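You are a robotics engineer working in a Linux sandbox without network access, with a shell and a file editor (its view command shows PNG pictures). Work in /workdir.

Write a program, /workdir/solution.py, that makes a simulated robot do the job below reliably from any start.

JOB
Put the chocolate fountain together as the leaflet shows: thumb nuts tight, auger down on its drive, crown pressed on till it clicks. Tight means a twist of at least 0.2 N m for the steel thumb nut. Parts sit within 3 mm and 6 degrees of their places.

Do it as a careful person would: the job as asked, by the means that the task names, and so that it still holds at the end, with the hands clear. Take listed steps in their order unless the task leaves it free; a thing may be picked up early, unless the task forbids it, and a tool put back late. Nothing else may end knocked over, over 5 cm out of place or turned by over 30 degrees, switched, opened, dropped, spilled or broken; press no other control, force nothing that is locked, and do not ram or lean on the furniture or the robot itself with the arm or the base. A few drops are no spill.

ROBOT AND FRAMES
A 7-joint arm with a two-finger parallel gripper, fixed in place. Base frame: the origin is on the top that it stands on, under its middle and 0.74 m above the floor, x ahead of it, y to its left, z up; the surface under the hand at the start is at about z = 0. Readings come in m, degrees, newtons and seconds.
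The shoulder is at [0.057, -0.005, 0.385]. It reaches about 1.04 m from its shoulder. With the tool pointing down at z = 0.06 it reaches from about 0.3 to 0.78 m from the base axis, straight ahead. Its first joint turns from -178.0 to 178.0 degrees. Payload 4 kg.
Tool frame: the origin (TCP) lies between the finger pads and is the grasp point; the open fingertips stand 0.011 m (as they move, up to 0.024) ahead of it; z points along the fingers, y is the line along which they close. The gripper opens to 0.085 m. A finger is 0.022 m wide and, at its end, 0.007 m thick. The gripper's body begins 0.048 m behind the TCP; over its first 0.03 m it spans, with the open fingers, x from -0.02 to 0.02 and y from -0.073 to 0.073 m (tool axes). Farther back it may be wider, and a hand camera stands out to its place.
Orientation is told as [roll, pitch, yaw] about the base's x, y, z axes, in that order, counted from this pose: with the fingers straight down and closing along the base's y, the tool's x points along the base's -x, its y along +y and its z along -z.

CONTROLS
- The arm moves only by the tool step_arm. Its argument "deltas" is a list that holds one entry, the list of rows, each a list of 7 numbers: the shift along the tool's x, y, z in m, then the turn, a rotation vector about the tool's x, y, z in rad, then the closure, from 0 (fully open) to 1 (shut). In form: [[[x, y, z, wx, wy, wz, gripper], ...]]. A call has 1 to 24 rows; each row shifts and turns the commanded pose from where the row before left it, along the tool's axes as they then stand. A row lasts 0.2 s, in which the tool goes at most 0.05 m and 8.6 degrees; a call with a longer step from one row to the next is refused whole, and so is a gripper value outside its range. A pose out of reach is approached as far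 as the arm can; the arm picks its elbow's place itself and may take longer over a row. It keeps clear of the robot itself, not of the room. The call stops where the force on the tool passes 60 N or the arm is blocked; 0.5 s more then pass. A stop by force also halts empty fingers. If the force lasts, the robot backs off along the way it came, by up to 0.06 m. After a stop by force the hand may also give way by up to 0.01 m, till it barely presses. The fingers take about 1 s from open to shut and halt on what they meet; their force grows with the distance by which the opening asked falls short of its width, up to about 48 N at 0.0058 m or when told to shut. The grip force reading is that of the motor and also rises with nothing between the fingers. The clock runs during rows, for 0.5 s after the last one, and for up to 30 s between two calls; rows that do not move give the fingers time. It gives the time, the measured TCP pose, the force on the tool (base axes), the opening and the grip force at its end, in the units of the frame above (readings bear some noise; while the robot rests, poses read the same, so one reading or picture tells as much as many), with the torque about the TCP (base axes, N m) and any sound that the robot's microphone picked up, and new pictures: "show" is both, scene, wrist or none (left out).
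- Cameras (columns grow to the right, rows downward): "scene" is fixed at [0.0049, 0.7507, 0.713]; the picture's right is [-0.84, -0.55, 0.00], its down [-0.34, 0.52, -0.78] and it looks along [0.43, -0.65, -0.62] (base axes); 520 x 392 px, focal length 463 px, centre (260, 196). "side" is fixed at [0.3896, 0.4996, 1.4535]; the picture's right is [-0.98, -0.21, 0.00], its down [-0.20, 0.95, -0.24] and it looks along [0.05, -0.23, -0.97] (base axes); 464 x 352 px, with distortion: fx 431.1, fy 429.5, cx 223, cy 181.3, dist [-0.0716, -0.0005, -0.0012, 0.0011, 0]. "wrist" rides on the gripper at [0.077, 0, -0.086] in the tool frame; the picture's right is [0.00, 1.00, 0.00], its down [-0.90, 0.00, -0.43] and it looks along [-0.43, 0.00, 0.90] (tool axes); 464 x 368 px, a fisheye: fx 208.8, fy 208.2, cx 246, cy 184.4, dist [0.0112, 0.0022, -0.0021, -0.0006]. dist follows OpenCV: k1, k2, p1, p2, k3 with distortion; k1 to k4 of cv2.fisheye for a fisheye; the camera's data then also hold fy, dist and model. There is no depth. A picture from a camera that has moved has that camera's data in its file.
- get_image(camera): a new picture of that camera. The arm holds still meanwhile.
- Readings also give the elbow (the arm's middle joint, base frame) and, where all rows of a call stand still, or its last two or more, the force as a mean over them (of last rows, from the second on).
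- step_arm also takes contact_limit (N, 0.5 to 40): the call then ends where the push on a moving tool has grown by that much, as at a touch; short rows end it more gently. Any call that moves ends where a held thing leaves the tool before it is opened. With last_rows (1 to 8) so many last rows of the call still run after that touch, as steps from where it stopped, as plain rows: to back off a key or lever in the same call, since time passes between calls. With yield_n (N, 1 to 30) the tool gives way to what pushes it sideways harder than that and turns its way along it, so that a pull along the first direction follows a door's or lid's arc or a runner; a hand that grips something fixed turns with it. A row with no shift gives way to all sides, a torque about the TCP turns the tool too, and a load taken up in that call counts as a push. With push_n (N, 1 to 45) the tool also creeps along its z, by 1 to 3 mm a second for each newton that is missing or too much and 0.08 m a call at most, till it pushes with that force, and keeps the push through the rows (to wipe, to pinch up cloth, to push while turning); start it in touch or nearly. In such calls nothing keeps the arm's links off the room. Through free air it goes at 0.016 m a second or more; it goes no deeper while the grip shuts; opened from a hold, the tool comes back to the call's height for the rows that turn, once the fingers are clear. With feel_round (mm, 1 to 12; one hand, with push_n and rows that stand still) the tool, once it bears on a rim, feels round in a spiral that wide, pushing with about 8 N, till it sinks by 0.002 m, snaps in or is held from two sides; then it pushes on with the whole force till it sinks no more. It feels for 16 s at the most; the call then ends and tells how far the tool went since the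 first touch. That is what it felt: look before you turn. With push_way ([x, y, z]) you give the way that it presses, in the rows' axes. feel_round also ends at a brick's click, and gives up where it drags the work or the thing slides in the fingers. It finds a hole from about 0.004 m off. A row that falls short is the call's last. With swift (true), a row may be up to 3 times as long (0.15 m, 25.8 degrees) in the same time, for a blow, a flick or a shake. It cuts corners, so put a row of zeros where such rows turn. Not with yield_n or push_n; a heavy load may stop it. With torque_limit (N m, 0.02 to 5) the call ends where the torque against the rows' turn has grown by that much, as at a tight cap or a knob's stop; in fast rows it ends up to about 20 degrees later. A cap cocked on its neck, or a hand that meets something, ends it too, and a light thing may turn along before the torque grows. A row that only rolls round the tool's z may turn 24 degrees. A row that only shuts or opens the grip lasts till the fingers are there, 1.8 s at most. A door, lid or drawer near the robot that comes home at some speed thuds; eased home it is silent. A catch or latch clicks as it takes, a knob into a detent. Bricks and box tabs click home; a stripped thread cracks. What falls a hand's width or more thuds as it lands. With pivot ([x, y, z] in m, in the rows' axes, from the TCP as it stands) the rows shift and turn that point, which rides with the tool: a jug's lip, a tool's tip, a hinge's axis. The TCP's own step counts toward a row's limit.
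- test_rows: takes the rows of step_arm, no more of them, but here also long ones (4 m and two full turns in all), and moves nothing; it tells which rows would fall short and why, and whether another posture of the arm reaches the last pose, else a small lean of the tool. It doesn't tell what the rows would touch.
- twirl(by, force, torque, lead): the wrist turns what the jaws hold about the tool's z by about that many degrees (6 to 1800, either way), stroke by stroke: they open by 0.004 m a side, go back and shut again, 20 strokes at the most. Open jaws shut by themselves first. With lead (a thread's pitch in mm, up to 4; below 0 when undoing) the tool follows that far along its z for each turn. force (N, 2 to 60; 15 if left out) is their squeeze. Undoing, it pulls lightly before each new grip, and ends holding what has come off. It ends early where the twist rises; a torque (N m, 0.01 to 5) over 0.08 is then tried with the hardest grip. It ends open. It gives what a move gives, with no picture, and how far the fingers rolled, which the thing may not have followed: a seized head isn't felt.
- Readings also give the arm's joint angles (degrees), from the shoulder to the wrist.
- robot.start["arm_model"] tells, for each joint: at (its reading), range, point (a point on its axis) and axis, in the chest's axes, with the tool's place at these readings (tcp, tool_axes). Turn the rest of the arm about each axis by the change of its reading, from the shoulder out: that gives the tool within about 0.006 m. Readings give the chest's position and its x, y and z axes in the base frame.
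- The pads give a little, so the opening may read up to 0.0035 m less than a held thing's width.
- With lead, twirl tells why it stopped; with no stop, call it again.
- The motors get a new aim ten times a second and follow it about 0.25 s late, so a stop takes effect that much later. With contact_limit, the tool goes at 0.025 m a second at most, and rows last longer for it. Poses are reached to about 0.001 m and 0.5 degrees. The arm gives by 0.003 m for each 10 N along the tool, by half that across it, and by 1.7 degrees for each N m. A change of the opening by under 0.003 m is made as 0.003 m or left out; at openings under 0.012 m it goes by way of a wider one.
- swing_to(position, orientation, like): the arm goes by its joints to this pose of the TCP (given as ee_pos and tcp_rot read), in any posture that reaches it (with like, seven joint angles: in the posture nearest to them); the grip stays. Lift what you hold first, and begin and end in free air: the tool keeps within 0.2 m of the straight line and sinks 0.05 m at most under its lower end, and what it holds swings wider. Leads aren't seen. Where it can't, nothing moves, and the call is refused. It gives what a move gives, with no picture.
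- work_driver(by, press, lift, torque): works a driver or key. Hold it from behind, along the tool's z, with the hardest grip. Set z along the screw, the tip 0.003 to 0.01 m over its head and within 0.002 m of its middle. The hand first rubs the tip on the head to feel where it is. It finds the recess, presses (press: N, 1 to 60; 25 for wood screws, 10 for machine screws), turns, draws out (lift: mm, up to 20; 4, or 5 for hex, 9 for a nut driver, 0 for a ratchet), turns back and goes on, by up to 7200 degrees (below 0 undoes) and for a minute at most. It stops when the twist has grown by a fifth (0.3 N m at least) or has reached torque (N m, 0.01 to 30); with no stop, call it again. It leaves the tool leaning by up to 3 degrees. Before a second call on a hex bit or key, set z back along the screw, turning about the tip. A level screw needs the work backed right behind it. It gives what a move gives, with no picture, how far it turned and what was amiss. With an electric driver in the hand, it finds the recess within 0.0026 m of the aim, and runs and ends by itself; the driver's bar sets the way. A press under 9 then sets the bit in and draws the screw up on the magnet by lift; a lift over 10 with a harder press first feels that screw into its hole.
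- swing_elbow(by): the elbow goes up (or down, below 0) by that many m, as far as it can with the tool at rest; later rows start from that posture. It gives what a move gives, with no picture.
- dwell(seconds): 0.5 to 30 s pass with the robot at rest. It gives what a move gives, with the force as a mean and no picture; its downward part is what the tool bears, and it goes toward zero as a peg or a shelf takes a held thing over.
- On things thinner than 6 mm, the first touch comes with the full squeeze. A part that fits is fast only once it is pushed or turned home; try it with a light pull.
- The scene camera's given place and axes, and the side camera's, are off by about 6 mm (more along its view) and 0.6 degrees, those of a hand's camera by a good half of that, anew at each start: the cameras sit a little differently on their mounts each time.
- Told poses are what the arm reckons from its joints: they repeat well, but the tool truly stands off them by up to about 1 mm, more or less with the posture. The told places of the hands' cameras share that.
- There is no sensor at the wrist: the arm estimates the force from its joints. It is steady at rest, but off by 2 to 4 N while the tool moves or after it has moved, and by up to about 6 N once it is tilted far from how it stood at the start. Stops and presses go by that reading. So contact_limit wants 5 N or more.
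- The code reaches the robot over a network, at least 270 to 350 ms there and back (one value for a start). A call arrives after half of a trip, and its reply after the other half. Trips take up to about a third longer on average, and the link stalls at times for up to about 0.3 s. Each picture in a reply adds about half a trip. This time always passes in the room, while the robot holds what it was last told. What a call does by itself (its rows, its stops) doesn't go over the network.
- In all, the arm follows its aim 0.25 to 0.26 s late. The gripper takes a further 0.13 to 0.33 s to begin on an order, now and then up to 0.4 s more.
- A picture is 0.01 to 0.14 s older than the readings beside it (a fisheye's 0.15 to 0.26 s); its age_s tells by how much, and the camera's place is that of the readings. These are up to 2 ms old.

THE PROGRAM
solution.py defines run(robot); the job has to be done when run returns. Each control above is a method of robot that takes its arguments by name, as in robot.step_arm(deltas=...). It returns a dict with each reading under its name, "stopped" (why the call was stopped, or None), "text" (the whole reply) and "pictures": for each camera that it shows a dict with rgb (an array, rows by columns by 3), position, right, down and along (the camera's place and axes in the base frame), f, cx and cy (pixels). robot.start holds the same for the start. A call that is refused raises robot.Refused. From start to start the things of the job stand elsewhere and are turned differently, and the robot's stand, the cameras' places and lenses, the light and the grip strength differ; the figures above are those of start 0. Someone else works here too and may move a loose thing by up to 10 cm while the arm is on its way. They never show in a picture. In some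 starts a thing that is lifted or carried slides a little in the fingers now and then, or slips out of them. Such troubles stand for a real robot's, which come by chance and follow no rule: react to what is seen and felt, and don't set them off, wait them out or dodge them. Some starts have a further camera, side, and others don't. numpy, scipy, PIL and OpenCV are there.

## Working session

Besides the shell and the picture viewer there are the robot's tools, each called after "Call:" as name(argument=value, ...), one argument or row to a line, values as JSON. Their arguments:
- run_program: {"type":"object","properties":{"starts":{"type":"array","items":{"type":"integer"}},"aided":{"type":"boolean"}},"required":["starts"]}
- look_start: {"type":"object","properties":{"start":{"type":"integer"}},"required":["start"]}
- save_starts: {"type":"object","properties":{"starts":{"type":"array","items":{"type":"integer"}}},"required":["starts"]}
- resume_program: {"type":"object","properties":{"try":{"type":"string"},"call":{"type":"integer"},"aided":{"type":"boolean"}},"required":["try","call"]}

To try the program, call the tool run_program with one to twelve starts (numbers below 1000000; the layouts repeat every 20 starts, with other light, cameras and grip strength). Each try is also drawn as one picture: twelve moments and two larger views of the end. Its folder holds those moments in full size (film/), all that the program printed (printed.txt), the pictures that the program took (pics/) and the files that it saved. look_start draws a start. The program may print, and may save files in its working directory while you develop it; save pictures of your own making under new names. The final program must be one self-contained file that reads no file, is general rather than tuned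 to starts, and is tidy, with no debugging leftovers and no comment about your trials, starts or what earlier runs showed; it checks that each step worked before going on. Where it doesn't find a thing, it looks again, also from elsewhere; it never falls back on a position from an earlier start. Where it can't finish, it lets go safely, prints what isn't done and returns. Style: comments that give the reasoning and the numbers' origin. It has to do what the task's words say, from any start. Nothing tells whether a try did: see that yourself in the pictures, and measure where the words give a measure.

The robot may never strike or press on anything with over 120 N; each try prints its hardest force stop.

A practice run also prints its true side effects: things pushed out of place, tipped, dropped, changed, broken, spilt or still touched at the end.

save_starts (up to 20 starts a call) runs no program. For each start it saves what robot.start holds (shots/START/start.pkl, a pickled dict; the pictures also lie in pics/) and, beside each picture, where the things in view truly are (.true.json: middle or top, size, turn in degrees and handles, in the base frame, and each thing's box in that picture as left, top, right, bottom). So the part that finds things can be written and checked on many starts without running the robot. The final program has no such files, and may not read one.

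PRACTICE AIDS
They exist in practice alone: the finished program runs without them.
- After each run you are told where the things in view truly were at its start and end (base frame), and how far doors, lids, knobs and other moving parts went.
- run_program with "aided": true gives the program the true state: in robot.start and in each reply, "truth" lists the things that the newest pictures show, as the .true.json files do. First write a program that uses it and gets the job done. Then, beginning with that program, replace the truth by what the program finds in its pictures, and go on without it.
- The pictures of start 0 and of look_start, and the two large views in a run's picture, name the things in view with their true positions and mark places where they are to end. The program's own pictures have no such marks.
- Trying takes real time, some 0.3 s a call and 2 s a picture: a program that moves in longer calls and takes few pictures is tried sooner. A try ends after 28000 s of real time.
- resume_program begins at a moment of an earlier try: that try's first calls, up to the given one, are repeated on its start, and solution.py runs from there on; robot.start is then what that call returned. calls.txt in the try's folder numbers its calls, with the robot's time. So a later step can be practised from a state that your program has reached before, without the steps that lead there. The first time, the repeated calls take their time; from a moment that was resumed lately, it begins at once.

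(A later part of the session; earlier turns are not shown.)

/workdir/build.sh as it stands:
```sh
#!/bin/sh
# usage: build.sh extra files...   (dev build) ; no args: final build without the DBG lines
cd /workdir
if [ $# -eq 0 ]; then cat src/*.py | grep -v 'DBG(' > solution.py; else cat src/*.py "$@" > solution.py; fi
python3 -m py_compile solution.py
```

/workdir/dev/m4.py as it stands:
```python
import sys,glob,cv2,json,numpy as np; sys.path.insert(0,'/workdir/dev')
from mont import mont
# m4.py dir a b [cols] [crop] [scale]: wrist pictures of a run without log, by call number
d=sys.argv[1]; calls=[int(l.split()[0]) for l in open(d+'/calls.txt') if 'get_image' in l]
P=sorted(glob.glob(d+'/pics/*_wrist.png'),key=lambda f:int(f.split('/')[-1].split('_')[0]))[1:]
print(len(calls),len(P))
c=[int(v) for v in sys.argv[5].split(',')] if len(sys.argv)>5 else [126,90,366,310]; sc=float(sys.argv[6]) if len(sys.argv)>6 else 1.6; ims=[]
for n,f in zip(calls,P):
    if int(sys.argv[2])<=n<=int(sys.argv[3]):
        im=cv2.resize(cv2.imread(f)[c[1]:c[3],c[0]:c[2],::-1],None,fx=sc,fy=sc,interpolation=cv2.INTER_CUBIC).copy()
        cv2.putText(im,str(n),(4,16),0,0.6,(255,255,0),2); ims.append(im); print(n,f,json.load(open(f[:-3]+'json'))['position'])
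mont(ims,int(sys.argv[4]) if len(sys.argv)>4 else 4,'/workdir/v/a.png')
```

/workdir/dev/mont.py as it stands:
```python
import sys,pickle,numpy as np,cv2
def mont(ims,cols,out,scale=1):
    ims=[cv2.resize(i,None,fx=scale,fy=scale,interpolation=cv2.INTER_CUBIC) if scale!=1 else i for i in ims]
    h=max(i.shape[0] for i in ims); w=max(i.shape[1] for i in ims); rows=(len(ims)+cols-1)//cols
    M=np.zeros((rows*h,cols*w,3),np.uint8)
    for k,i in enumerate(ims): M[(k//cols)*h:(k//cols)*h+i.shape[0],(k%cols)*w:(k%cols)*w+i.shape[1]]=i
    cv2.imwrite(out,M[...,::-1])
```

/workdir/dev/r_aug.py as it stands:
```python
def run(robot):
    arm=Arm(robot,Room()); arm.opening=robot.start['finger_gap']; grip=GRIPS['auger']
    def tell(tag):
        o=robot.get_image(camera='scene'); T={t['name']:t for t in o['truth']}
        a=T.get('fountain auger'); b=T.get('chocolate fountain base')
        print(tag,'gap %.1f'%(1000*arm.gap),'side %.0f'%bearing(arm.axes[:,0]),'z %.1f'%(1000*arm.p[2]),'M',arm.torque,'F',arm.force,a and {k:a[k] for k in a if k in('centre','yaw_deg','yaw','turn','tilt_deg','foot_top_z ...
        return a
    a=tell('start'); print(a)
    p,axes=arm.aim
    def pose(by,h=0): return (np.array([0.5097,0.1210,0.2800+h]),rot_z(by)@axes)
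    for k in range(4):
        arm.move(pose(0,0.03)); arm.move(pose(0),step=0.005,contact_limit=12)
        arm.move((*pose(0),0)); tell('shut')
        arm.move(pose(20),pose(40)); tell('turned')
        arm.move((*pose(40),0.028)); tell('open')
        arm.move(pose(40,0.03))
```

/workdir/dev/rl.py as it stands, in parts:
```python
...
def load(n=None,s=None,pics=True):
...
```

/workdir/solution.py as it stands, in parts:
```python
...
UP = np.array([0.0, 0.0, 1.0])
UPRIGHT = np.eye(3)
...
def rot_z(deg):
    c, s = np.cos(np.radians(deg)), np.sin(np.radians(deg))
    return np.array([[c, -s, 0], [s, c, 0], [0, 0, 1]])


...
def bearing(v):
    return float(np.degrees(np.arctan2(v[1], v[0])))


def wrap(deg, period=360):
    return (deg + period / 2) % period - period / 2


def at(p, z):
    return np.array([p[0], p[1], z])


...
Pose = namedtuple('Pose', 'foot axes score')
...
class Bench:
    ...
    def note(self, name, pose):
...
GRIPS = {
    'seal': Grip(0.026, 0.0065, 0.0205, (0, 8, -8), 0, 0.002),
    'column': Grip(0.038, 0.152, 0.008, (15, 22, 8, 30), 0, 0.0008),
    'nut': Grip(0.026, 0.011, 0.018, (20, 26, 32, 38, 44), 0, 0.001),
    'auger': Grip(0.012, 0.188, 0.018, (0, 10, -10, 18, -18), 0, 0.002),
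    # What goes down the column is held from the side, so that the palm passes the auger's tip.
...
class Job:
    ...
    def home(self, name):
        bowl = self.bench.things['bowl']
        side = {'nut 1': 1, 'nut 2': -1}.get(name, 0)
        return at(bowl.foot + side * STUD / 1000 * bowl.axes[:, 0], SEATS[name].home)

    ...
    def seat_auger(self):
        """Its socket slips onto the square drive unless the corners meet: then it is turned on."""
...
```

View /workdir/runs/043_start263/film.png

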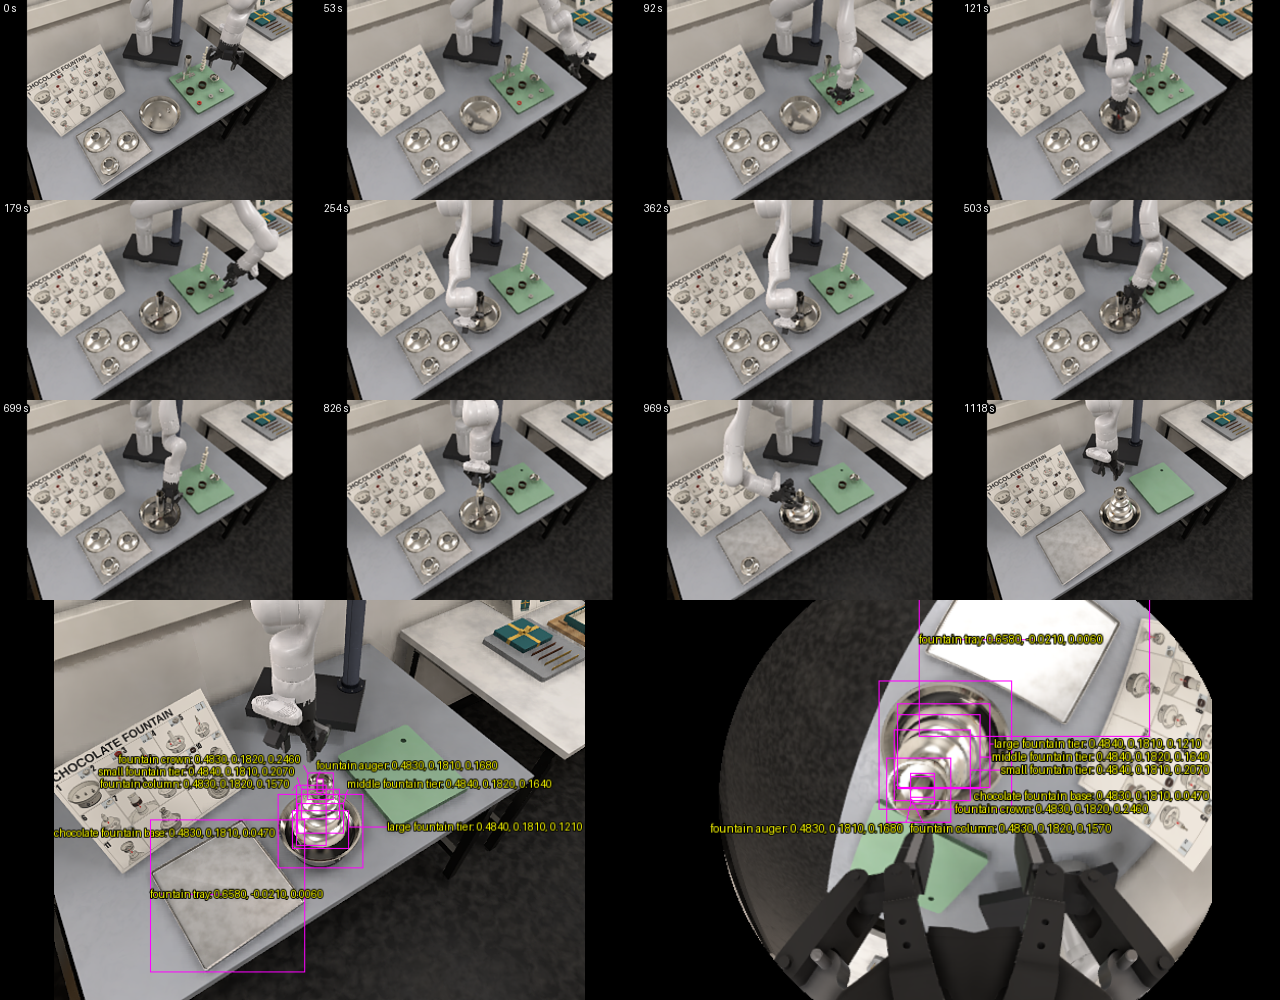

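```bash
cd /workdir && awk '$2>700 && $2<830' runs/043_start263/calls.txt | grep -n -E "get_image" | head -30; sed -n 44,72p runs/043_start260/calls.txt | tr '\n' ';'
```

```text
7:283 724.2 s get_image
9:285 728.1 s get_image
17:293 753.9 s get_image
19:295 757.4 s get_image
26:302 774.7 s get_image
29:305 786.6 s get_image
33:309 798.8 s get_image
36:312 803.1 s get_image
38:314 805.3 s get_image
42:318 813.7 s get_image
44:320 816.0 s get_image
44 111.0 s step_arm;45 111.4 s get_image;46 112.7 s step_arm;47 115.2 s step_arm;48 117.7 s step_arm;49 119.3 s step_arm;50 121.2 s step_arm;51 122.9 s step_arm;52 124.3 s swing_to;53 126.5 s step_arm;54 129.7 s step_arm;55 132.2 s step_arm;56 134.7 s step_arm;57 136.8 s step_arm;58 138.7 s step_arm;59 139.1 s get_image;60 140.9 s swing_to;61 141.2 s get_image;62 143.2 s step_arm;63 152.2 s swing_to;64 152.5 s get_image;65 153.9 s step_arm;66 156.6 s step_arm;67 157.1 s get_image;68 159.1 s step_arm;69 159.5 s get_image;70 163.3 s step_arm;71 164.7 s step_arm;72 168.6 s swing_to;
```

```bash
cd /workdir && python3 dev/m4.py runs/043_start263 293 305 4 96,40,396,330 1.5 && cp v/a.png v/b.png && python3 dev/m4.py runs/043_start260 59 61 2 96,40,396,330 1.6
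```

```text
97 97
293 runs/043_start263/pics/341_wrist.png [0.3378, 0.2128, 0.1592]
295 runs/043_start263/pics/343_wrist.png [0.4418, 0.3239, 0.1583]
302 runs/043_start263/pics/350_wrist.png [0.4833, 0.2404, 0.3698]
305 runs/043_start263/pics/354_wrist.png [0.5229, 0.1347, 0.3694]
96 96
59 runs/043_start260/pics/077_wrist.png [0.4312, 0.0288, 0.2355]
61 runs/043_start260/pics/080_wrist.png [0.4665, 0.0647, 0.2652]
```

View /workdir/v/b.png

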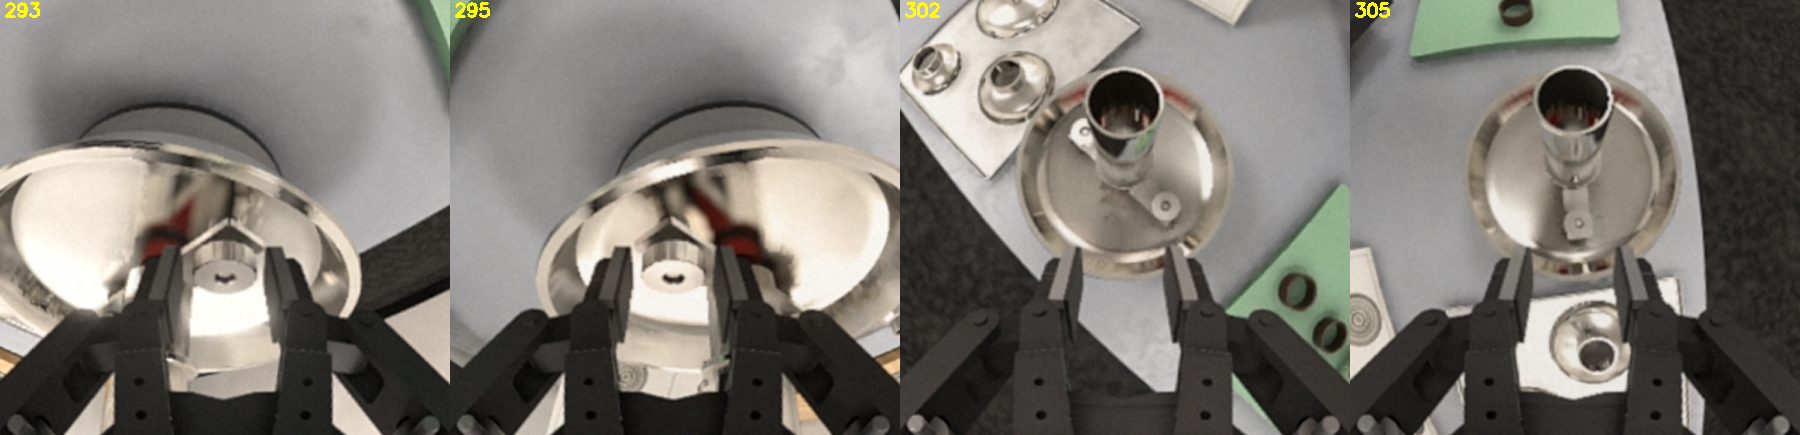

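View /workdir/v/a.png

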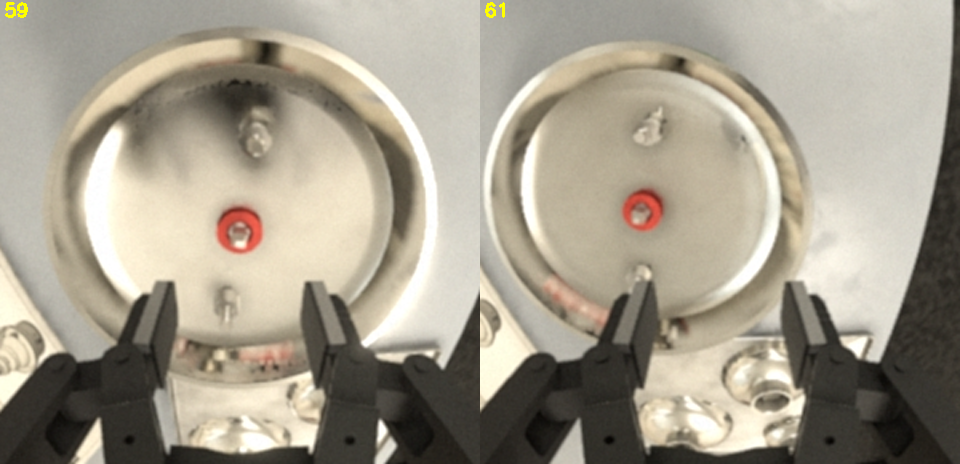

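```bash
cd /workdir && for s in 251 361; do echo == $s; awk '{printf "%s:%s:%s ", $1,$2,substr($4,1,2)}' runs/043_start$s/calls.txt | tr ' ' '\n' | awk -F: -v a=$([ $s = 251 ] && echo 740 || echo 1000) -v b=$([ $s = 251 ] && echo 990 || echo 1290) '$2>a && $2<b' | tr '\n' ' '; echo; done; grep -n "DBG" src/h_job.py | cut -c1-200; cat dev/mkres.py; cat dev/r_res.py
```

```text
== 251
277:741.9:sw 278:742.2:ge 279:748.1:sw 280:753.7:sw 281:754.0:ge 282:757.0:st 283:761.9:sw 284:766.6:sw 285:766.9:ge 286:768.2:st 287:770.6:st 288:770.9:ge 289:773.0:st 290:773.4:ge 291:776.8:st 292:778.2:st 293:783.2:sw 294:784.2:st 295:784.6:ge 296:786.6:st 297:786.9:ge 298:788.2:st 299:791.2:st 300:796.8:st 301:798.6:st 302:800.9:st 303:802.5:st 304:804.4:st 305:806.1:st 306:807.8:sw 307:810.0:st 308:812.8:st 309:814.4:st 310:816.0:st 311:817.2:sw 312:820.2:st 313:823.8:st 314:825.4:st 315:827.0:st 316:828.6:sw 317:830.6:st 318:833.8:st 319:835.4:st 320:837.2:st 321:838.5:sw 322:841.3:st 323:844.7:st 324:846.4:st 325:848.2:st 326:849.8:sw 327:851.8:st 328:854.9:st 329:856.5:st 330:858.1:st 331:859.2:sw 332:862.1:st 333:865.5:st 334:867.1:st 335:868.7:st 336:870.2:sw 337:872.4:st 338:875.5:st 339:877.1:st 340:878.7:st 341:879.9:sw 342:882.7:st 343:886.1:st 344:888.2:st 345:889.5:st 346:891.4:st 347:900.4:sw 348:901.5:st 349:901.8:ge 350:907.7:sw 351:913.2:sw 352:913.6:ge 353:915.8:st 354:922.0:sw 355:923.1:st 356:923.4:ge 357:928.2:sw 358:932.5:sw 359:932.9:ge 360:935.0:st 361:936.5:sw 362:938.5:st 363:942.4:st 364:944.1:st 365:945.6:st 366:947.8:st 367:948.9:st 368:955.7:sw 369:956.0:ge 370:957.2:st 371:959.6:st 372:960.0:ge 373:962.0:st 374:962.4:ge 375:965.9:st 376:970.0:sw 377:971.0:st 378:971.4:ge 379:975.5:st 380:975.8:ge 381:977.0:st 382:979.8:st 383:984.6:st 384:986.9:st 385:988.5:st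 
== 361
352:1003.0:sw 353:1008.0:sw 354:1008.3:ge 355:1010.9:st 356:1012.8:st 357:1017.2:sw 358:1018.3:st 359:1018.6:ge 360:1019.8:st 361:1022.4:st 362:1022.8:ge 363:1024.8:st 364:1025.0:ge 365:1028.5:st 366:1032.9:sw 367:1033.8:st 368:1034.1:ge 369:1036.2:st 370:1036.4:ge 371:1037.6:st 372:1040.6:st 373:1046.2:st 374:1048.0:st 375:1050.3:st 376:1051.7:st 377:1053.5:st 378:1055.0:st 379:1056.3:sw 380:1058.3:st 381:1061.3:st 382:1062.9:st 383:1064.5:st 384:1067.9:sw 385:1070.6:st 386:1074.0:st 387:1076.0:st 388:1077.4:st 389:1078.9:sw 390:1080.8:st 391:1083.8:st 392:1085.4:st 393:1087.0:st 394:1089.5:sw 395:1092.3:st 396:1095.7:st 397:1097.7:st 398:1099.4:st 399:1100.8:sw 400:1102.8:st 401:1105.8:st 402:1107.4:st 403:1109.0:st 404:1111.5:sw 405:1114.3:st 406:1117.7:st 407:1119.7:st 408:1121.3:st 409:1122.7:sw 410:1124.7:st 411:1127.7:st 412:1129.3:st 413:1130.8:st 414:1133.4:sw 415:1136.2:st 416:1139.6:st 417:1141.2:st 418:1142.6:st 419:1144.2:st 420:1149.3:sw 421:1154.4:sw 422:1154.7:ge 423:1160.2:sw 424:1165.2:sw 425:1165.5:ge 426:1169.9:sw 427:1173.0:sw 428:1176.1:sw 429:1179.2:sw 430:1179.5:ge 431:1184.2:sw 432:1188.7:sw 433:1189.0:ge 434:1191.0:st 435:1192.5:sw 436:1194.5:st 437:1197.5:st 438:1199.0:st 439:1200.8:st 440:1203.4:sw 441:1206.2:st 442:1209.6:st 443:1211.6:st 444:1213.2:st 445:1214.7:sw 446:1216.6:st 447:1220.5:st 448:1222.1:st 449:1223.7:st 450:1225.6:st 451:1226.7:st 452:1231.1:sw 453:1235.3:sw 454:1235.6:ge 455:1236.9:st 456:1239.3:st 457:1239.6:ge 458:1241.6:st 459:1241.9:ge 460:1245.5:st 461:1247.4:st 462:1252.3:sw 463:1253.3:st 464:1253.6:ge 465:1257.7:st 466:1258.0:ge 467:1259.2:st 468:1262.0:st 469:1266.8:st 470:1268.8:st 471:1270.2:st 472:1272.0:st 473:1273.8:st 474:1275.5:st 475:1278.4:sw 476:1278.7:ge 477:1279.9:st 478:1282.3:st 479:1282.6:ge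 480:1284.7:st 481:1285.0:ge 482:1288.6:st 
81:        DBG('base',fm(1000*(seen.foot-bowl.foot)[:2]),'%.2f'%seen.score)
108:        DBG('seen',name,fm(1000*(pose.foot-self.home(name))),'%.2f'%pose.score)
141:            DBG('press',force,'%.1f'%(1000*(arm.p[2]-end)),fm(arm.force),arm.gap,arm.snapped)
167:        DBG('nut',fm(1000*(pose.foot-foot)),'z %.1f'%(1000*pose.foot[2]),'%.2f'%pose.score,fm(self.arm.force))
183:                DBG('pried',fm(1000*np.array(gaps)))
185:        DBG('not pried',fm(1000*np.array(gaps)))
222:                if stiff: DBG('stop',stroke,'%.0f'%turned())
244:            DBG('felt auger %.1f'%(1000*high),fm(arm.force))
337:                DBG('TROUBLE',new)
# mkres.py run,start,call,stop ... -> dev/_states.py
import sys,pickle,base64; sys.path.insert(0,'/workdir/dev')
from rl import *
out={}
for a in sys.argv[1:]:
    n,s,c,stop=a.split(','); c=int(c); S=[]
    with open(rundir(n,s)+'/state.pkl','rb') as f:
        while True:
            try: S.append(pickle.load(f))
            except EOFError: break
    st=[x for x in S if x[0]<=c][-1]
    p=[e for e in load(n,s,False) if e[0]<=c and 'ee_pos' in e[3]][-1][3]['ee_pos']
    out[tuple(p)]=base64.b64encode(pickle.dumps((*st,stop))).decode(); print(a,st[1],p)
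open('/workdir/dev/_states.py','w').write('STATES='+repr(out)+'\n')
# practice only: go on from a saved state.  RESUME = (run, start, part) is set by the builder
import base64
def run(robot):
    R[0]=Rec(robot); job=Job(R[0]); b=job.bench
    key=min(STATES,key=lambda k:np.linalg.norm(np.array(k)-robot.start['ee_pos']))
    n,name,things,b.mount,b.room.rings,b.room.blocks,b.board,job.done,job.correction,stop=pickle.loads(base64.b64decode(STATES[key]))
    b.things={k:Pose(*v) for k,v in things.items()}; b.first=dict(b.things); job.arm.set_offsets(np.r_[b.mount,np.zeros(7)][6:13]); b.mount=b.mount[:6]
    job.arm.opening=robot.start['finger_gap']; job.hand.grip=GRIPS[kind(name)]
    for name in SEATS:
        if name not in job.done:
            try: job.fit_part(name)
            except (Trouble,Stop) as e: print('END',e); return
            if name==stop: break

class Stop(Exception): pass
_fh=Job.free_hand; NT=[0]
def _fh2(self):
    NT[0]+=1
    if NT[0]>MAX_TROUBLE: raise Stop('too many troubles')
    _fh(self)
Job.free_hand=_fh2; MAX_TROUBLE=0
```

```bash
cd /workdir; cat dev/hook.py | head -40; sed -n 232,258p src/h_job.py; python3 - <<'E'
import json,glob
f=sorted(glob.glob('/workdir/shots/*/*/*.true.json')+glob.glob('/workdir/shots/*/*.true.json'))[0]
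d=json.load(open(f)); print(f); 
T=d if isinstance(d,list) else d.get('things',d)
for t in T:
    if 'auger' in str(t.get('name',t)) or 'base' in str(t.get('name',t)): print(t)
E
```

```text
# ---- dev hook
import pickle, time
class Rec:
    def __init__(s,robot):
        s._r=robot; s.start=robot.start; s.Refused=robot.Refused; s.log=[]; s.n=0; s.tag=''; s.truth={}
        s._note('start',{},robot.start)
    def _note(s,name,kw,o):
        if o.get('truth') is not None: s.last_truth=o['truth']
        d={k:v for k,v in o.items() if k not in('pictures',)}
        d['pictures']={c:dict({k:v for k,v in p.items() if k!='rgb'},png=cv2.imencode('.png',p['rgb'])[1]) for c,p in (o.get('pictures') or {}).items()}
        with open('log.pkl','ab') as f: pickle.dump((s.n,name,kw,d,s.tag),f)
    def __getattr__(s,name):
        def call(**kw):
            o=getattr(s._r,name)(**kw); s.n+=1; s._note(name,kw,o); return o
        return call
def brief(o):
    t=[l for l in o['text'].split('\n') if not l.startswith(('chest','elbow','joint','clock','ee_pos','tcp_rot','ft_','finger','gripper','mean'))]
    return f"t{o['clock']} p{o['ee_pos']} r{o['tcp_rot']} F{o['ft_force']} M{o['ft_torque']} gap{o['finger_gap']} gf{o['gripper_force']} {' | '.join(t)[:260]}"
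        self.measure_nut(name, views + [bench.look()])
        self.hand.withdraw()
        if bench.things[name].foot[2] > home + 0.003:
            raise Trouble('it is tight before it is down')

    def seat_auger(self):
        """Its socket slips onto the square drive unless the corners meet: then it is turned on."""
        arm, grip = self.arm, GRIPS['auger']
        for _ in range(4):
            # Its height is felt, for pictures from above tell that of its thin tip poorly.
            end = self.touch('auger', 0, SHAPES['auger'].height)
            high = arm.p[2] - end
            DBG('felt auger %.1f'%(1000*high),fm(arm.force))
            arm.shift(0.04 * UP, step=0.012)
            arm.jaws(grip.width + 0.016)
            if high < -0.004:
                raise Trouble('it is not to be felt in its place')
            foot = self.home('auger') + high * UP
            self.bench.note('auger', Pose(foot, UPRIGHT, 1))
            if high < 0.004:        # on top of the drive it stands 9 mm high
                return
            turns = [[grip_pose(grip, foot, side + by, 0) for by in (0, 20, 40)]
                     for side in ALL_SIDES]
            _, *turn = arm.go_to_best([(0, [raised(t[0], 0.05), *t], None) for t in turns]).poses
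            if not arm.move(turn[0], step=0.005, contact_limit=SLIDE):
                arm.move((*turn[0], 0), *turn[1:], (*turn[-1], grip.width + 0.016))
            self.hand.withdraw()
/workdir/shots/0/pics/000_scene.true.json
{'name': 'chocolate fountain base', 'centre': [0.485, -0.026, 0.047], 'size': [0.208, 0.203, 0.093], 'yaw': 127.0, 'tilt': 0, 'foot_top_z': [0.0, 0.093], 'box': [218, 140, 307, 212]}
{'name': 'fountain auger', 'centre': [0.129, 0.304, 0.104], 'size': [0.029, 0.029, 0.2], 'yaw': 108.0, 'tilt': 0, 'foot_top_z': [0.004, 0.204], 'box': [331, 283, 359, 367]}
```

```bash
cd /workdir && cat > dev/r_aug.py <<'E'
# practice only: the auger's seating from a resumed moment, with the truth printed
def DBG(*a): print(*a)
def fm(v): return np.round(v,1).tolist()
def run(robot):
    job=Job(robot); arm,b=job.arm,job.bench
    def truth():
        T={}
        for cam in ('scene','wrist'):
            for t in robot.get_image(camera=cam).get('truth') or []: T[t['name']]=t
        return T
    T=truth(); base=T['chocolate fountain base']
    def show(tag):
        a=truth().get('fountain auger')
        if a: print(tag,'off',fm(1000*(np.array(a['centre'][:2])-base['centre'][:2])),'foot',a['foot_top_z'],'yaw-base',wrap(a['yaw']-base['yaw'],90),'tilt',a['tilt'],'side %.0f'%bearing(arm.axes[:,0]),'gap',arm.gap,'p',fm(1000*(arm.p-at(base['centre'],0))),'F',fm(arm.force))
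    b.note('bowl',Pose(at(base['centre'],0),rot_z(base['yaw']),1))
    job.done=['seal','column','nut 1','nut 2']
    for n in job.done: b.note(n,Pose(job.home(n),b.things['bowl'].axes,1))
    b.note('auger',Pose(job.home('auger')+0.009*UP,UPRIGHT,1))
    b.board=(np.array([9,9,0.02]),UPRIGHT,np.array([.1,.1]))
    job.hand.grip=GRIPS['auger']; arm.opening=arm.gap
    mv=arm.move
    def move(*p,**k):
        r=mv(*p,**k); show('  move'); return r
    arm.move=move
    show('start')
    for _ in range(2):
        try: job.seat_auger(); print('seated'); break
        except Trouble as e: print('TROUBLE',e)
E
./build.sh dev/r_aug.py && grep -c "def DBG" solution.py
```

```text
1
```

Call:
resume_program(
  try="043_start251",
  call=303,
  aided=true,
)

```text
start 251: the program ran to its end; ended at 843 s after 42 calls; force stops 0; side effects: none; picture: runs/044_start251/film.png
truly, at the start (base frame, m): chocolate fountain base middle [0.43, 0.344, 0.047], turned 9.0 degrees; shaft seal middle [0.23, 0.434, 0.024], turned 177.0 degrees; fountain column middle [0.174, 0.241, 0.105], turned 177.0 degrees; fountain auger middle [0.05, 0.248, 0.104], turned 177.0 degrees; large fountain tier middle [0.784, 0.307, 0.025], turned -178.0 degrees; spacer sleeve middle [0.223, 0.344, 0.032], turned 177.0 degrees; middle fountain tier middle [0.662, 0.404, 0.025], turned -178.0 degrees; spacer sleeve middle [0.135, 0.349, 0.032], turned 177.0 degrees; small fountain tier middle [0.792, 0.464, 0.025], turned -178.0 degrees; fountain crown middle [0.047, 0.353, 0.034], turned 177.0 degrees; steel thumb nut middle [0.15, 0.438, 0.028], turned 177.0 degrees; steel thumb nut middle [0.07, 0.442, 0.028], turned 177.0 degrees; fountain parts board middle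 [0.135, 0.339, 0.01], turned 177.0 degrees
truly, at the end (base frame, m): chocolate fountain base middle [0.43, 0.344, 0.047], turned 9.0 degrees; shaft seal middle [0.43, 0.345, 0.064], turned 141.0 degrees; fountain column middle [0.43, 0.345, 0.157], turned -171.0 degrees; fountain auger middle [0.43, 0.345, 0.168], turned 3.0 degrees; large fountain tier middle [0.784, 0.307, 0.025], turned -178.0 degrees; spacer sleeve middle [0.223, 0.344, 0.032], turned 177.0 degrees; middle fountain tier middle [0.662, 0.404, 0.025], turned -178.0 degrees; spacer sleeve middle [0.135, 0.349, 0.032], turned 177.0 degrees; small fountain tier middle [0.792, 0.464, 0.025], turned -178.0 degrees; fountain crown middle [0.047, 0.353, 0.034], turned 177.0 degrees; steel thumb nut middle [0.378, 0.336, 0.083], turned -94.0 degrees; steel thumb nut middle [0.481, 0.353, 0.083], turned 75.0 degrees; fountain parts board middle [0.135, 0.339, 0.01], turned 177.0 degrees; fountain tray middle [0.729, 0.372, 0.006], turned -178.0 degrees
start off [-1.0, 2.0] foot [0.077, 0.277] yaw-base 31.0 tilt 1 side -75 gap 0.0283 p [0.3, -2.3, 282.4] F [-0.2, 0.4, -1.3]
  move off [-1.0, 2.0] foot [0.077, 0.277] yaw-base 31.0 tilt 1 side -75 gap 0.012 p [0.3, -2.3, 282.5] F [-0.1, 0.4, -1.3]
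  move off [0.0, 1.0] foot [0.136, 0.337] yaw-base 31.0 tilt 1 side -75 gap 0.012 p [0.6, -3.1, 342.9] F [-0.4, 0.2, -1.4]
  move off [0.0, 1.0] foot [0.107, 0.307] yaw-base 41.0 tilt 1 side -60 gap 0.0116 p [-0.2, 0.4, 313.7] F [-1.0, -0.9, -0.2]
  move off [0.0, 2.0] foot [0.077, 0.277] yaw-base 40.0 tilt 1 side -60 gap 0.0116 p [0.5, 0.8, 283.4] F [-1.3, -0.5, 5.7]
felt auger -8.3 [-1.3, -0.5, 5.7]
  move off [-1.0, 1.0] foot [0.113, 0.313] yaw-base 40.0 tilt 1 side -60 gap 0.0116 p [-0.2, -0.1, 319.7] F [0.0, -0.5, -1.0]
  move off [0.0, 0.0] foot [0.068, 0.268] yaw-base -7.0 tilt 0 side -60 gap 0.0283 p [-0.2, -0.1, 319.8] F [-0.1, -0.6, -0.6]
TROUBLE it is not to be felt in its place
  move off [0.0, 0.0] foot [0.068, 0.268] yaw-base -7.0 tilt 0 side -60 gap 0.0 p [-0.2, -0.1, 319.7] F [0.0, -0.6, -0.6]
  move off [0.0, 0.0] foot [0.068, 0.268] yaw-base -7.0 tilt 0 side -60 gap 0.0 p [-0.5, -0.2, 349.9] F [0.4, -0.3, -1.3]
  move off [0.0, 0.0] foot [0.068, 0.268] yaw-base -7.0 tilt 0 side -60 gap 0.0 p [-0.4, 0.0, 312.9] F [-0.1, -0.4, -0.3]
  move off [0.0, 0.0] foot [0.068, 0.268] yaw-base -6.0 tilt 0 side -60 gap 0.0 p [0.0, 0.5, 292.0] F [0.0, 1.4, 1.0]
felt auger 0.3 [0.0, 1.4, 1.0]
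  move off [0.0, 1.0] foot [0.068, 0.268] yaw-base -6.0 tilt 0 side -60 gap 0.0 p [-0.2, -0.5, 332.0] F [-0.1, 0.0, -1.6]
  move off [0.0, 1.0] foot [0.068, 0.268] yaw-base -6.0 tilt 0 side -60 gap 0.0279 p [-0.3, -0.5, 331.5] F [-0.2, 0.0, -1.6]
seated
```

```bash
cd /workdir && sed -i "s/^    show('start')$/    show('start'); job.hand.withdraw()/" dev/r_aug.py && ./build.sh dev/r_aug.py && tail -8 solution.py
```

```text
    mv=arm.move
    def move(*p,**k):
        r=mv(*p,**k); show('  move'); return r
    arm.move=move
    show('start'); job.hand.withdraw()
    for _ in range(2):
        try: job.seat_auger(); print('seated'); break
        except Trouble as e: print('TROUBLE',e)
```

Call:
resume_program(
  try="043_start251",
  call=303,
  aided=true,
)

```text
start 251: the program ran to its end; ended at 853 s after 49 calls; force stops 0; side effects: none; picture: runs/045_start251/film.png
truly, at the start (base frame, m): chocolate fountain base middle [0.43, 0.344, 0.047], turned 9.0 degrees; shaft seal middle [0.23, 0.434, 0.024], turned 177.0 degrees; fountain column middle [0.174, 0.241, 0.105], turned 177.0 degrees; fountain auger middle [0.05, 0.248, 0.104], turned 177.0 degrees; large fountain tier middle [0.784, 0.307, 0.025], turned -178.0 degrees; spacer sleeve middle [0.223, 0.344, 0.032], turned 177.0 degrees; middle fountain tier middle [0.662, 0.404, 0.025], turned -178.0 degrees; spacer sleeve middle [0.135, 0.349, 0.032], turned 177.0 degrees; small fountain tier middle [0.792, 0.464, 0.025], turned -178.0 degrees; fountain crown middle [0.047, 0.353, 0.034], turned 177.0 degrees; steel thumb nut middle [0.15, 0.438, 0.028], turned 177.0 degrees; steel thumb nut middle [0.07, 0.442, 0.028], turned 177.0 degrees; fountain parts board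 middle [0.135, 0.339, 0.01], turned 177.0 degrees
truly, at the end (base frame, m): chocolate fountain base middle [0.43, 0.344, 0.047], turned 9.0 degrees; fountain column middle [0.43, 0.345, 0.157], turned -171.0 degrees; fountain auger middle [0.43, 0.344, 0.168], turned 106.0 degrees; large fountain tier middle [0.784, 0.307, 0.025], turned -178.0 degrees; spacer sleeve middle [0.223, 0.344, 0.032], turned 177.0 degrees; middle fountain tier middle [0.662, 0.404, 0.025], turned -178.0 degrees; spacer sleeve middle [0.135, 0.349, 0.032], turned 177.0 degrees; small fountain tier middle [0.792, 0.464, 0.025], turned -178.0 degrees; fountain crown middle [0.047, 0.353, 0.034], turned 177.0 degrees; steel thumb nut middle [0.378, 0.336, 0.083], turned -94.0 degrees; steel thumb nut middle [0.481, 0.353, 0.083], turned 75.0 degrees; fountain parts board middle [0.135, 0.339, 0.01], turned 177.0 degrees; fountain tray middle [0.729, 0.372, 0.006], turned -178.0 degrees
start off [-1.0, 2.0] foot [0.077, 0.277] yaw-base 31.0 tilt 1 side -75 gap 0.0283 p [0.3, -2.3, 282.4] F [-0.2, 0.4, -1.3]
  move off [-1.0, 2.0] foot [0.077, 0.277] yaw-base 31.0 tilt 1 side -75 gap 0.0283 p [1.4, -7.6, 342.5] F [0.3, -1.0, -1.7]
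  move off [-1.0, 2.0] foot [0.077, 0.277] yaw-base 31.0 tilt 1 side -75 gap 0.0 p [1.3, -7.5, 342.0] F [0.2, -1.1, -1.5]
  move off [-1.0, 2.0] foot [0.077, 0.277] yaw-base 31.0 tilt 1 side -60 gap 0.0 p [0.2, -0.1, 313.1] F [-0.3, -1.6, -0.1]
  move off [0.0, 2.0] foot [0.077, 0.277] yaw-base 31.0 tilt 1 side -60 gap 0.0 p [0.4, -0.2, 300.7] F [-0.4, -1.3, -0.6]
felt auger 9.0 [-0.4, -1.3, -0.6]
  move off [0.0, 2.0] foot [0.077, 0.277] yaw-base 30.0 tilt 1 side -60 gap 0.0 p [-0.2, 0.2, 340.4] F [-0.6, -1.3, -0.7]
  move off [0.0, 2.0] foot [0.077, 0.277] yaw-base 30.0 tilt 1 side -60 gap 0.0279 p [-0.4, 0.0, 340.7] F [-0.8, -1.3, -0.4]
  move off [0.0, 2.0] foot [0.077, 0.277] yaw-base 30.0 tilt 1 side -60 gap 0.0279 p [0.0, 0.4, 282.5] F [0.0, 0.5, 0.4]
  move off [0.0, 0.0] foot [0.068, 0.268] yaw-base 7.0 tilt 0 side -20 gap 0.0283 p [-0.2, -0.2, 283.3] F [0.2, 0.0, -0.6]
  move off [0.0, 0.0] foot [0.068, 0.268] yaw-base 7.0 tilt 0 side -20 gap 0.0283 p [0.0, -0.2, 343.5] F [-0.1, 0.6, -0.1]
  move off [0.0, 0.0] foot [0.068, 0.268] yaw-base 7.0 tilt 0 side -20 gap 0.0 p [0.1, -0.2, 343.2] F [-0.2, 0.4, -0.3]
  move off [0.0, 0.0] foot [0.068, 0.268] yaw-base 7.0 tilt 0 side -30 gap 0.0 p [0.0, 0.1, 313.1] F [-0.2, 0.2, -1.2]
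  move off [0.0, 0.0] foot [0.068, 0.268] yaw-base 7.0 tilt 0 side -30 gap 0.0 p [-0.1, 0.5, 291.9] F [-1.0, 0.3, -0.4]
felt auger 0.2 [-1.0, 0.3, -0.4]
  move off [0.0, 0.0] foot [0.068, 0.268] yaw-base 7.0 tilt 0 side -30 gap 0.0 p [-0.4, 0.3, 331.8] F [-0.4, 0.0, -0.6]
  move off [0.0, 0.0] foot [0.068, 0.268] yaw-base 7.0 tilt 0 side -30 gap 0.0279 p [-0.4, 0.2, 331.4] F [-0.5, 0.0, -0.7]
seated
```

```bash
cd /workdir && cat > solution.py <<'E'
def run(robot):
    T={}
    for cam in ('scene','wrist'):
        for t in robot.get_image(camera=cam).get('truth') or []: T[t['name']]=t
    for n in ('chocolate fountain base','fountain auger','fountain column'):
        if n in T: print(n,T[n]['centre'],T[n]['foot_top_z'],T[n]['yaw'],T[n]['tilt'])
    print(robot.start['ee_pos'],robot.start['tcp_rot'],robot.start['finger_gap'])
E
grep -n get_image runs/043_start275/calls.txt | sed -n 22,62p | tr '\n' ';'
```

```text
68:68 150.1 s get_image;70:70 152.7 s get_image;76:76 165.9 s get_image;78:78 168.6 s get_image;83:83 175.4 s get_image;88:88 182.3 s get_image;93:93 189.4 s get_image;98:98 196.6 s get_image;103:103 203.5 s get_image;108:108 210.6 s get_image;113:113 217.8 s get_image;118:118 225.1 s get_image;123:123 232.7 s get_image;128:128 239.8 s get_image;133:133 246.8 s get_image;138:138 254.2 s get_image;151:151 285.5 s get_image;154:154 294.9 s get_image;157:157 301.8 s get_image;160:160 312.4 s get_image;162:162 326.8 s get_image;164:164 339.5 s get_image;167:167 372.6 s get_image;170:170 376.9 s get_image;172:172 379.4 s get_image;176:176 388.8 s get_image;178:178 391.4 s get_image;184:184 401.8 s get_image;186:186 403.9 s get_image;189:189 409.8 s get_image;192:192 414.0 s get_image;194:194 416.7 s get_image;199:199 427.9 s get_image;201:201 430.5 s get_image;213:213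 452.6 s get_image;215:215 456.2 s get_image;227:227 506.1 s get_image;229:229 509.6 s get_image;241:241 560.2 s get_image;243:243 563.8 s get_image;255:255 613.3 s get_image;
```

Call:
resume_program(
  try="043_start251",
  call=338,
  aided=true,
)

```text
start 251: the program ran to its end; ended at 877 s after 2 calls; force stops 0; side effects: cf auger is still touched; picture: runs/046_start251/film.png
truly, at the start (base frame, m): chocolate fountain base middle [0.43, 0.344, 0.047], turned 9.0 degrees; shaft seal middle [0.23, 0.434, 0.024], turned 177.0 degrees; fountain column middle [0.174, 0.241, 0.105], turned 177.0 degrees; fountain auger middle [0.05, 0.248, 0.104], turned 177.0 degrees; large fountain tier middle [0.784, 0.307, 0.025], turned -178.0 degrees; spacer sleeve middle [0.223, 0.344, 0.032], turned 177.0 degrees; middle fountain tier middle [0.662, 0.404, 0.025], turned -178.0 degrees; spacer sleeve middle [0.135, 0.349, 0.032], turned 177.0 degrees; small fountain tier middle [0.792, 0.464, 0.025], turned -178.0 degrees; fountain crown middle [0.047, 0.353, 0.034], turned 177.0 degrees; steel thumb nut middle [0.15, 0.438, 0.028], turned 177.0 degrees; steel thumb nut middle [0.07, 0.442, 0.028], turned 177.0 degrees; fountain parts board middle [0.135, 0.339, 0.01], turned 177.0 degrees
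truly, at the end (base frame, m): chocolate fountain base middle [0.43, 0.344, 0.047], turned 9.0 degrees; fountain column middle [0.43, 0.345, 0.157], turned -171.0 degrees; fountain auger middle [0.43, 0.344, 0.176], turned 165.0 degrees; large fountain tier middle [0.784, 0.307, 0.025], turned -178.0 degrees; spacer sleeve middle [0.223, 0.344, 0.032], turned 177.0 degrees; middle fountain tier middle [0.662, 0.404, 0.025], turned -178.0 degrees; spacer sleeve middle [0.135, 0.349, 0.032], turned 177.0 degrees; small fountain tier middle [0.792, 0.464, 0.025], turned -178.0 degrees; fountain crown middle [0.047, 0.353, 0.034], turned 177.0 degrees; steel thumb nut middle [0.378, 0.336, 0.083], turned -94.0 degrees; steel thumb nut middle [0.481, 0.353, 0.083], turned 75.0 degrees; fountain parts board middle [0.135, 0.339, 0.01], turned 177.0 degrees; fountain tray middle [0.729, 0.372, 0.006], turned -178.0 degrees
chocolate fountain base [0.43, 0.344, 0.047] [0.0, 0.093] 9.0 0
fountain auger [0.43, 0.344, 0.176] [0.076, 0.277] 164.0 0
fountain column [0.43, 0.345, 0.157] [0.072, 0.242] -171.0 0
[0.43, 0.3448, 0.3002] [-0.2, 0.2, -150.1] 0.0
```

```bash
cd /workdir && cp final_d.py solution.py && md5sum solution.py && python3 dev/m4.py runs/043_start275 68 186 7 126,60,366,300 1.1 | cut -d' ' -f1,3-
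```

```text
0ba8b240508649289ba035db8b92de6b  solution.py
129
68 [0.2271, 0.2379, 0.2433]
70 [0.2272, 0.238, 0.2434]
76 [0.4697, 0.1767, 0.3463]
78 [0.4706, 0.1759, 0.325]
83 [0.4718, 0.1803, 0.3237]
88 [0.4696, 0.1746, 0.3263]
93 [0.4704, 0.1811, 0.3236]
98 [0.4703, 0.1776, 0.324]
103 [0.4692, 0.1802, 0.3242]
108 [0.4719, 0.1789, 0.3241]
113 [0.472, 0.1822, 0.324]
118 [0.4702, 0.176, 0.3237]
123 [0.469, 0.1832, 0.3244]
128 [0.4744, 0.1759, 0.324]
133 [0.47, 0.1794, 0.3243]
138 [0.4749, 0.1795, 0.3238]
151 [0.4409, 0.0806, 0.275]
154 [0.4396, 0.0842, 0.2749]
157 [0.2011, 0.1913, 0.3592]
160 [0.1993, 0.1323, 0.3572]
162 [0.2151, 0.0794, 0.3463]
164 [0.0838, 0.1763, 0.3464]
167 [0.2571, 0.2393, 0.3025]
170 [0.2564, 0.2389, 0.2429]
172 [0.2569, 0.2382, 0.2432]
176 [0.4704, 0.1763, 0.3461]
178 [0.4708, 0.1759, 0.3242]
184 [0.4753, 0.1857, 0.3535]
186 [0.5229, 0.1694, 0.3826]
```

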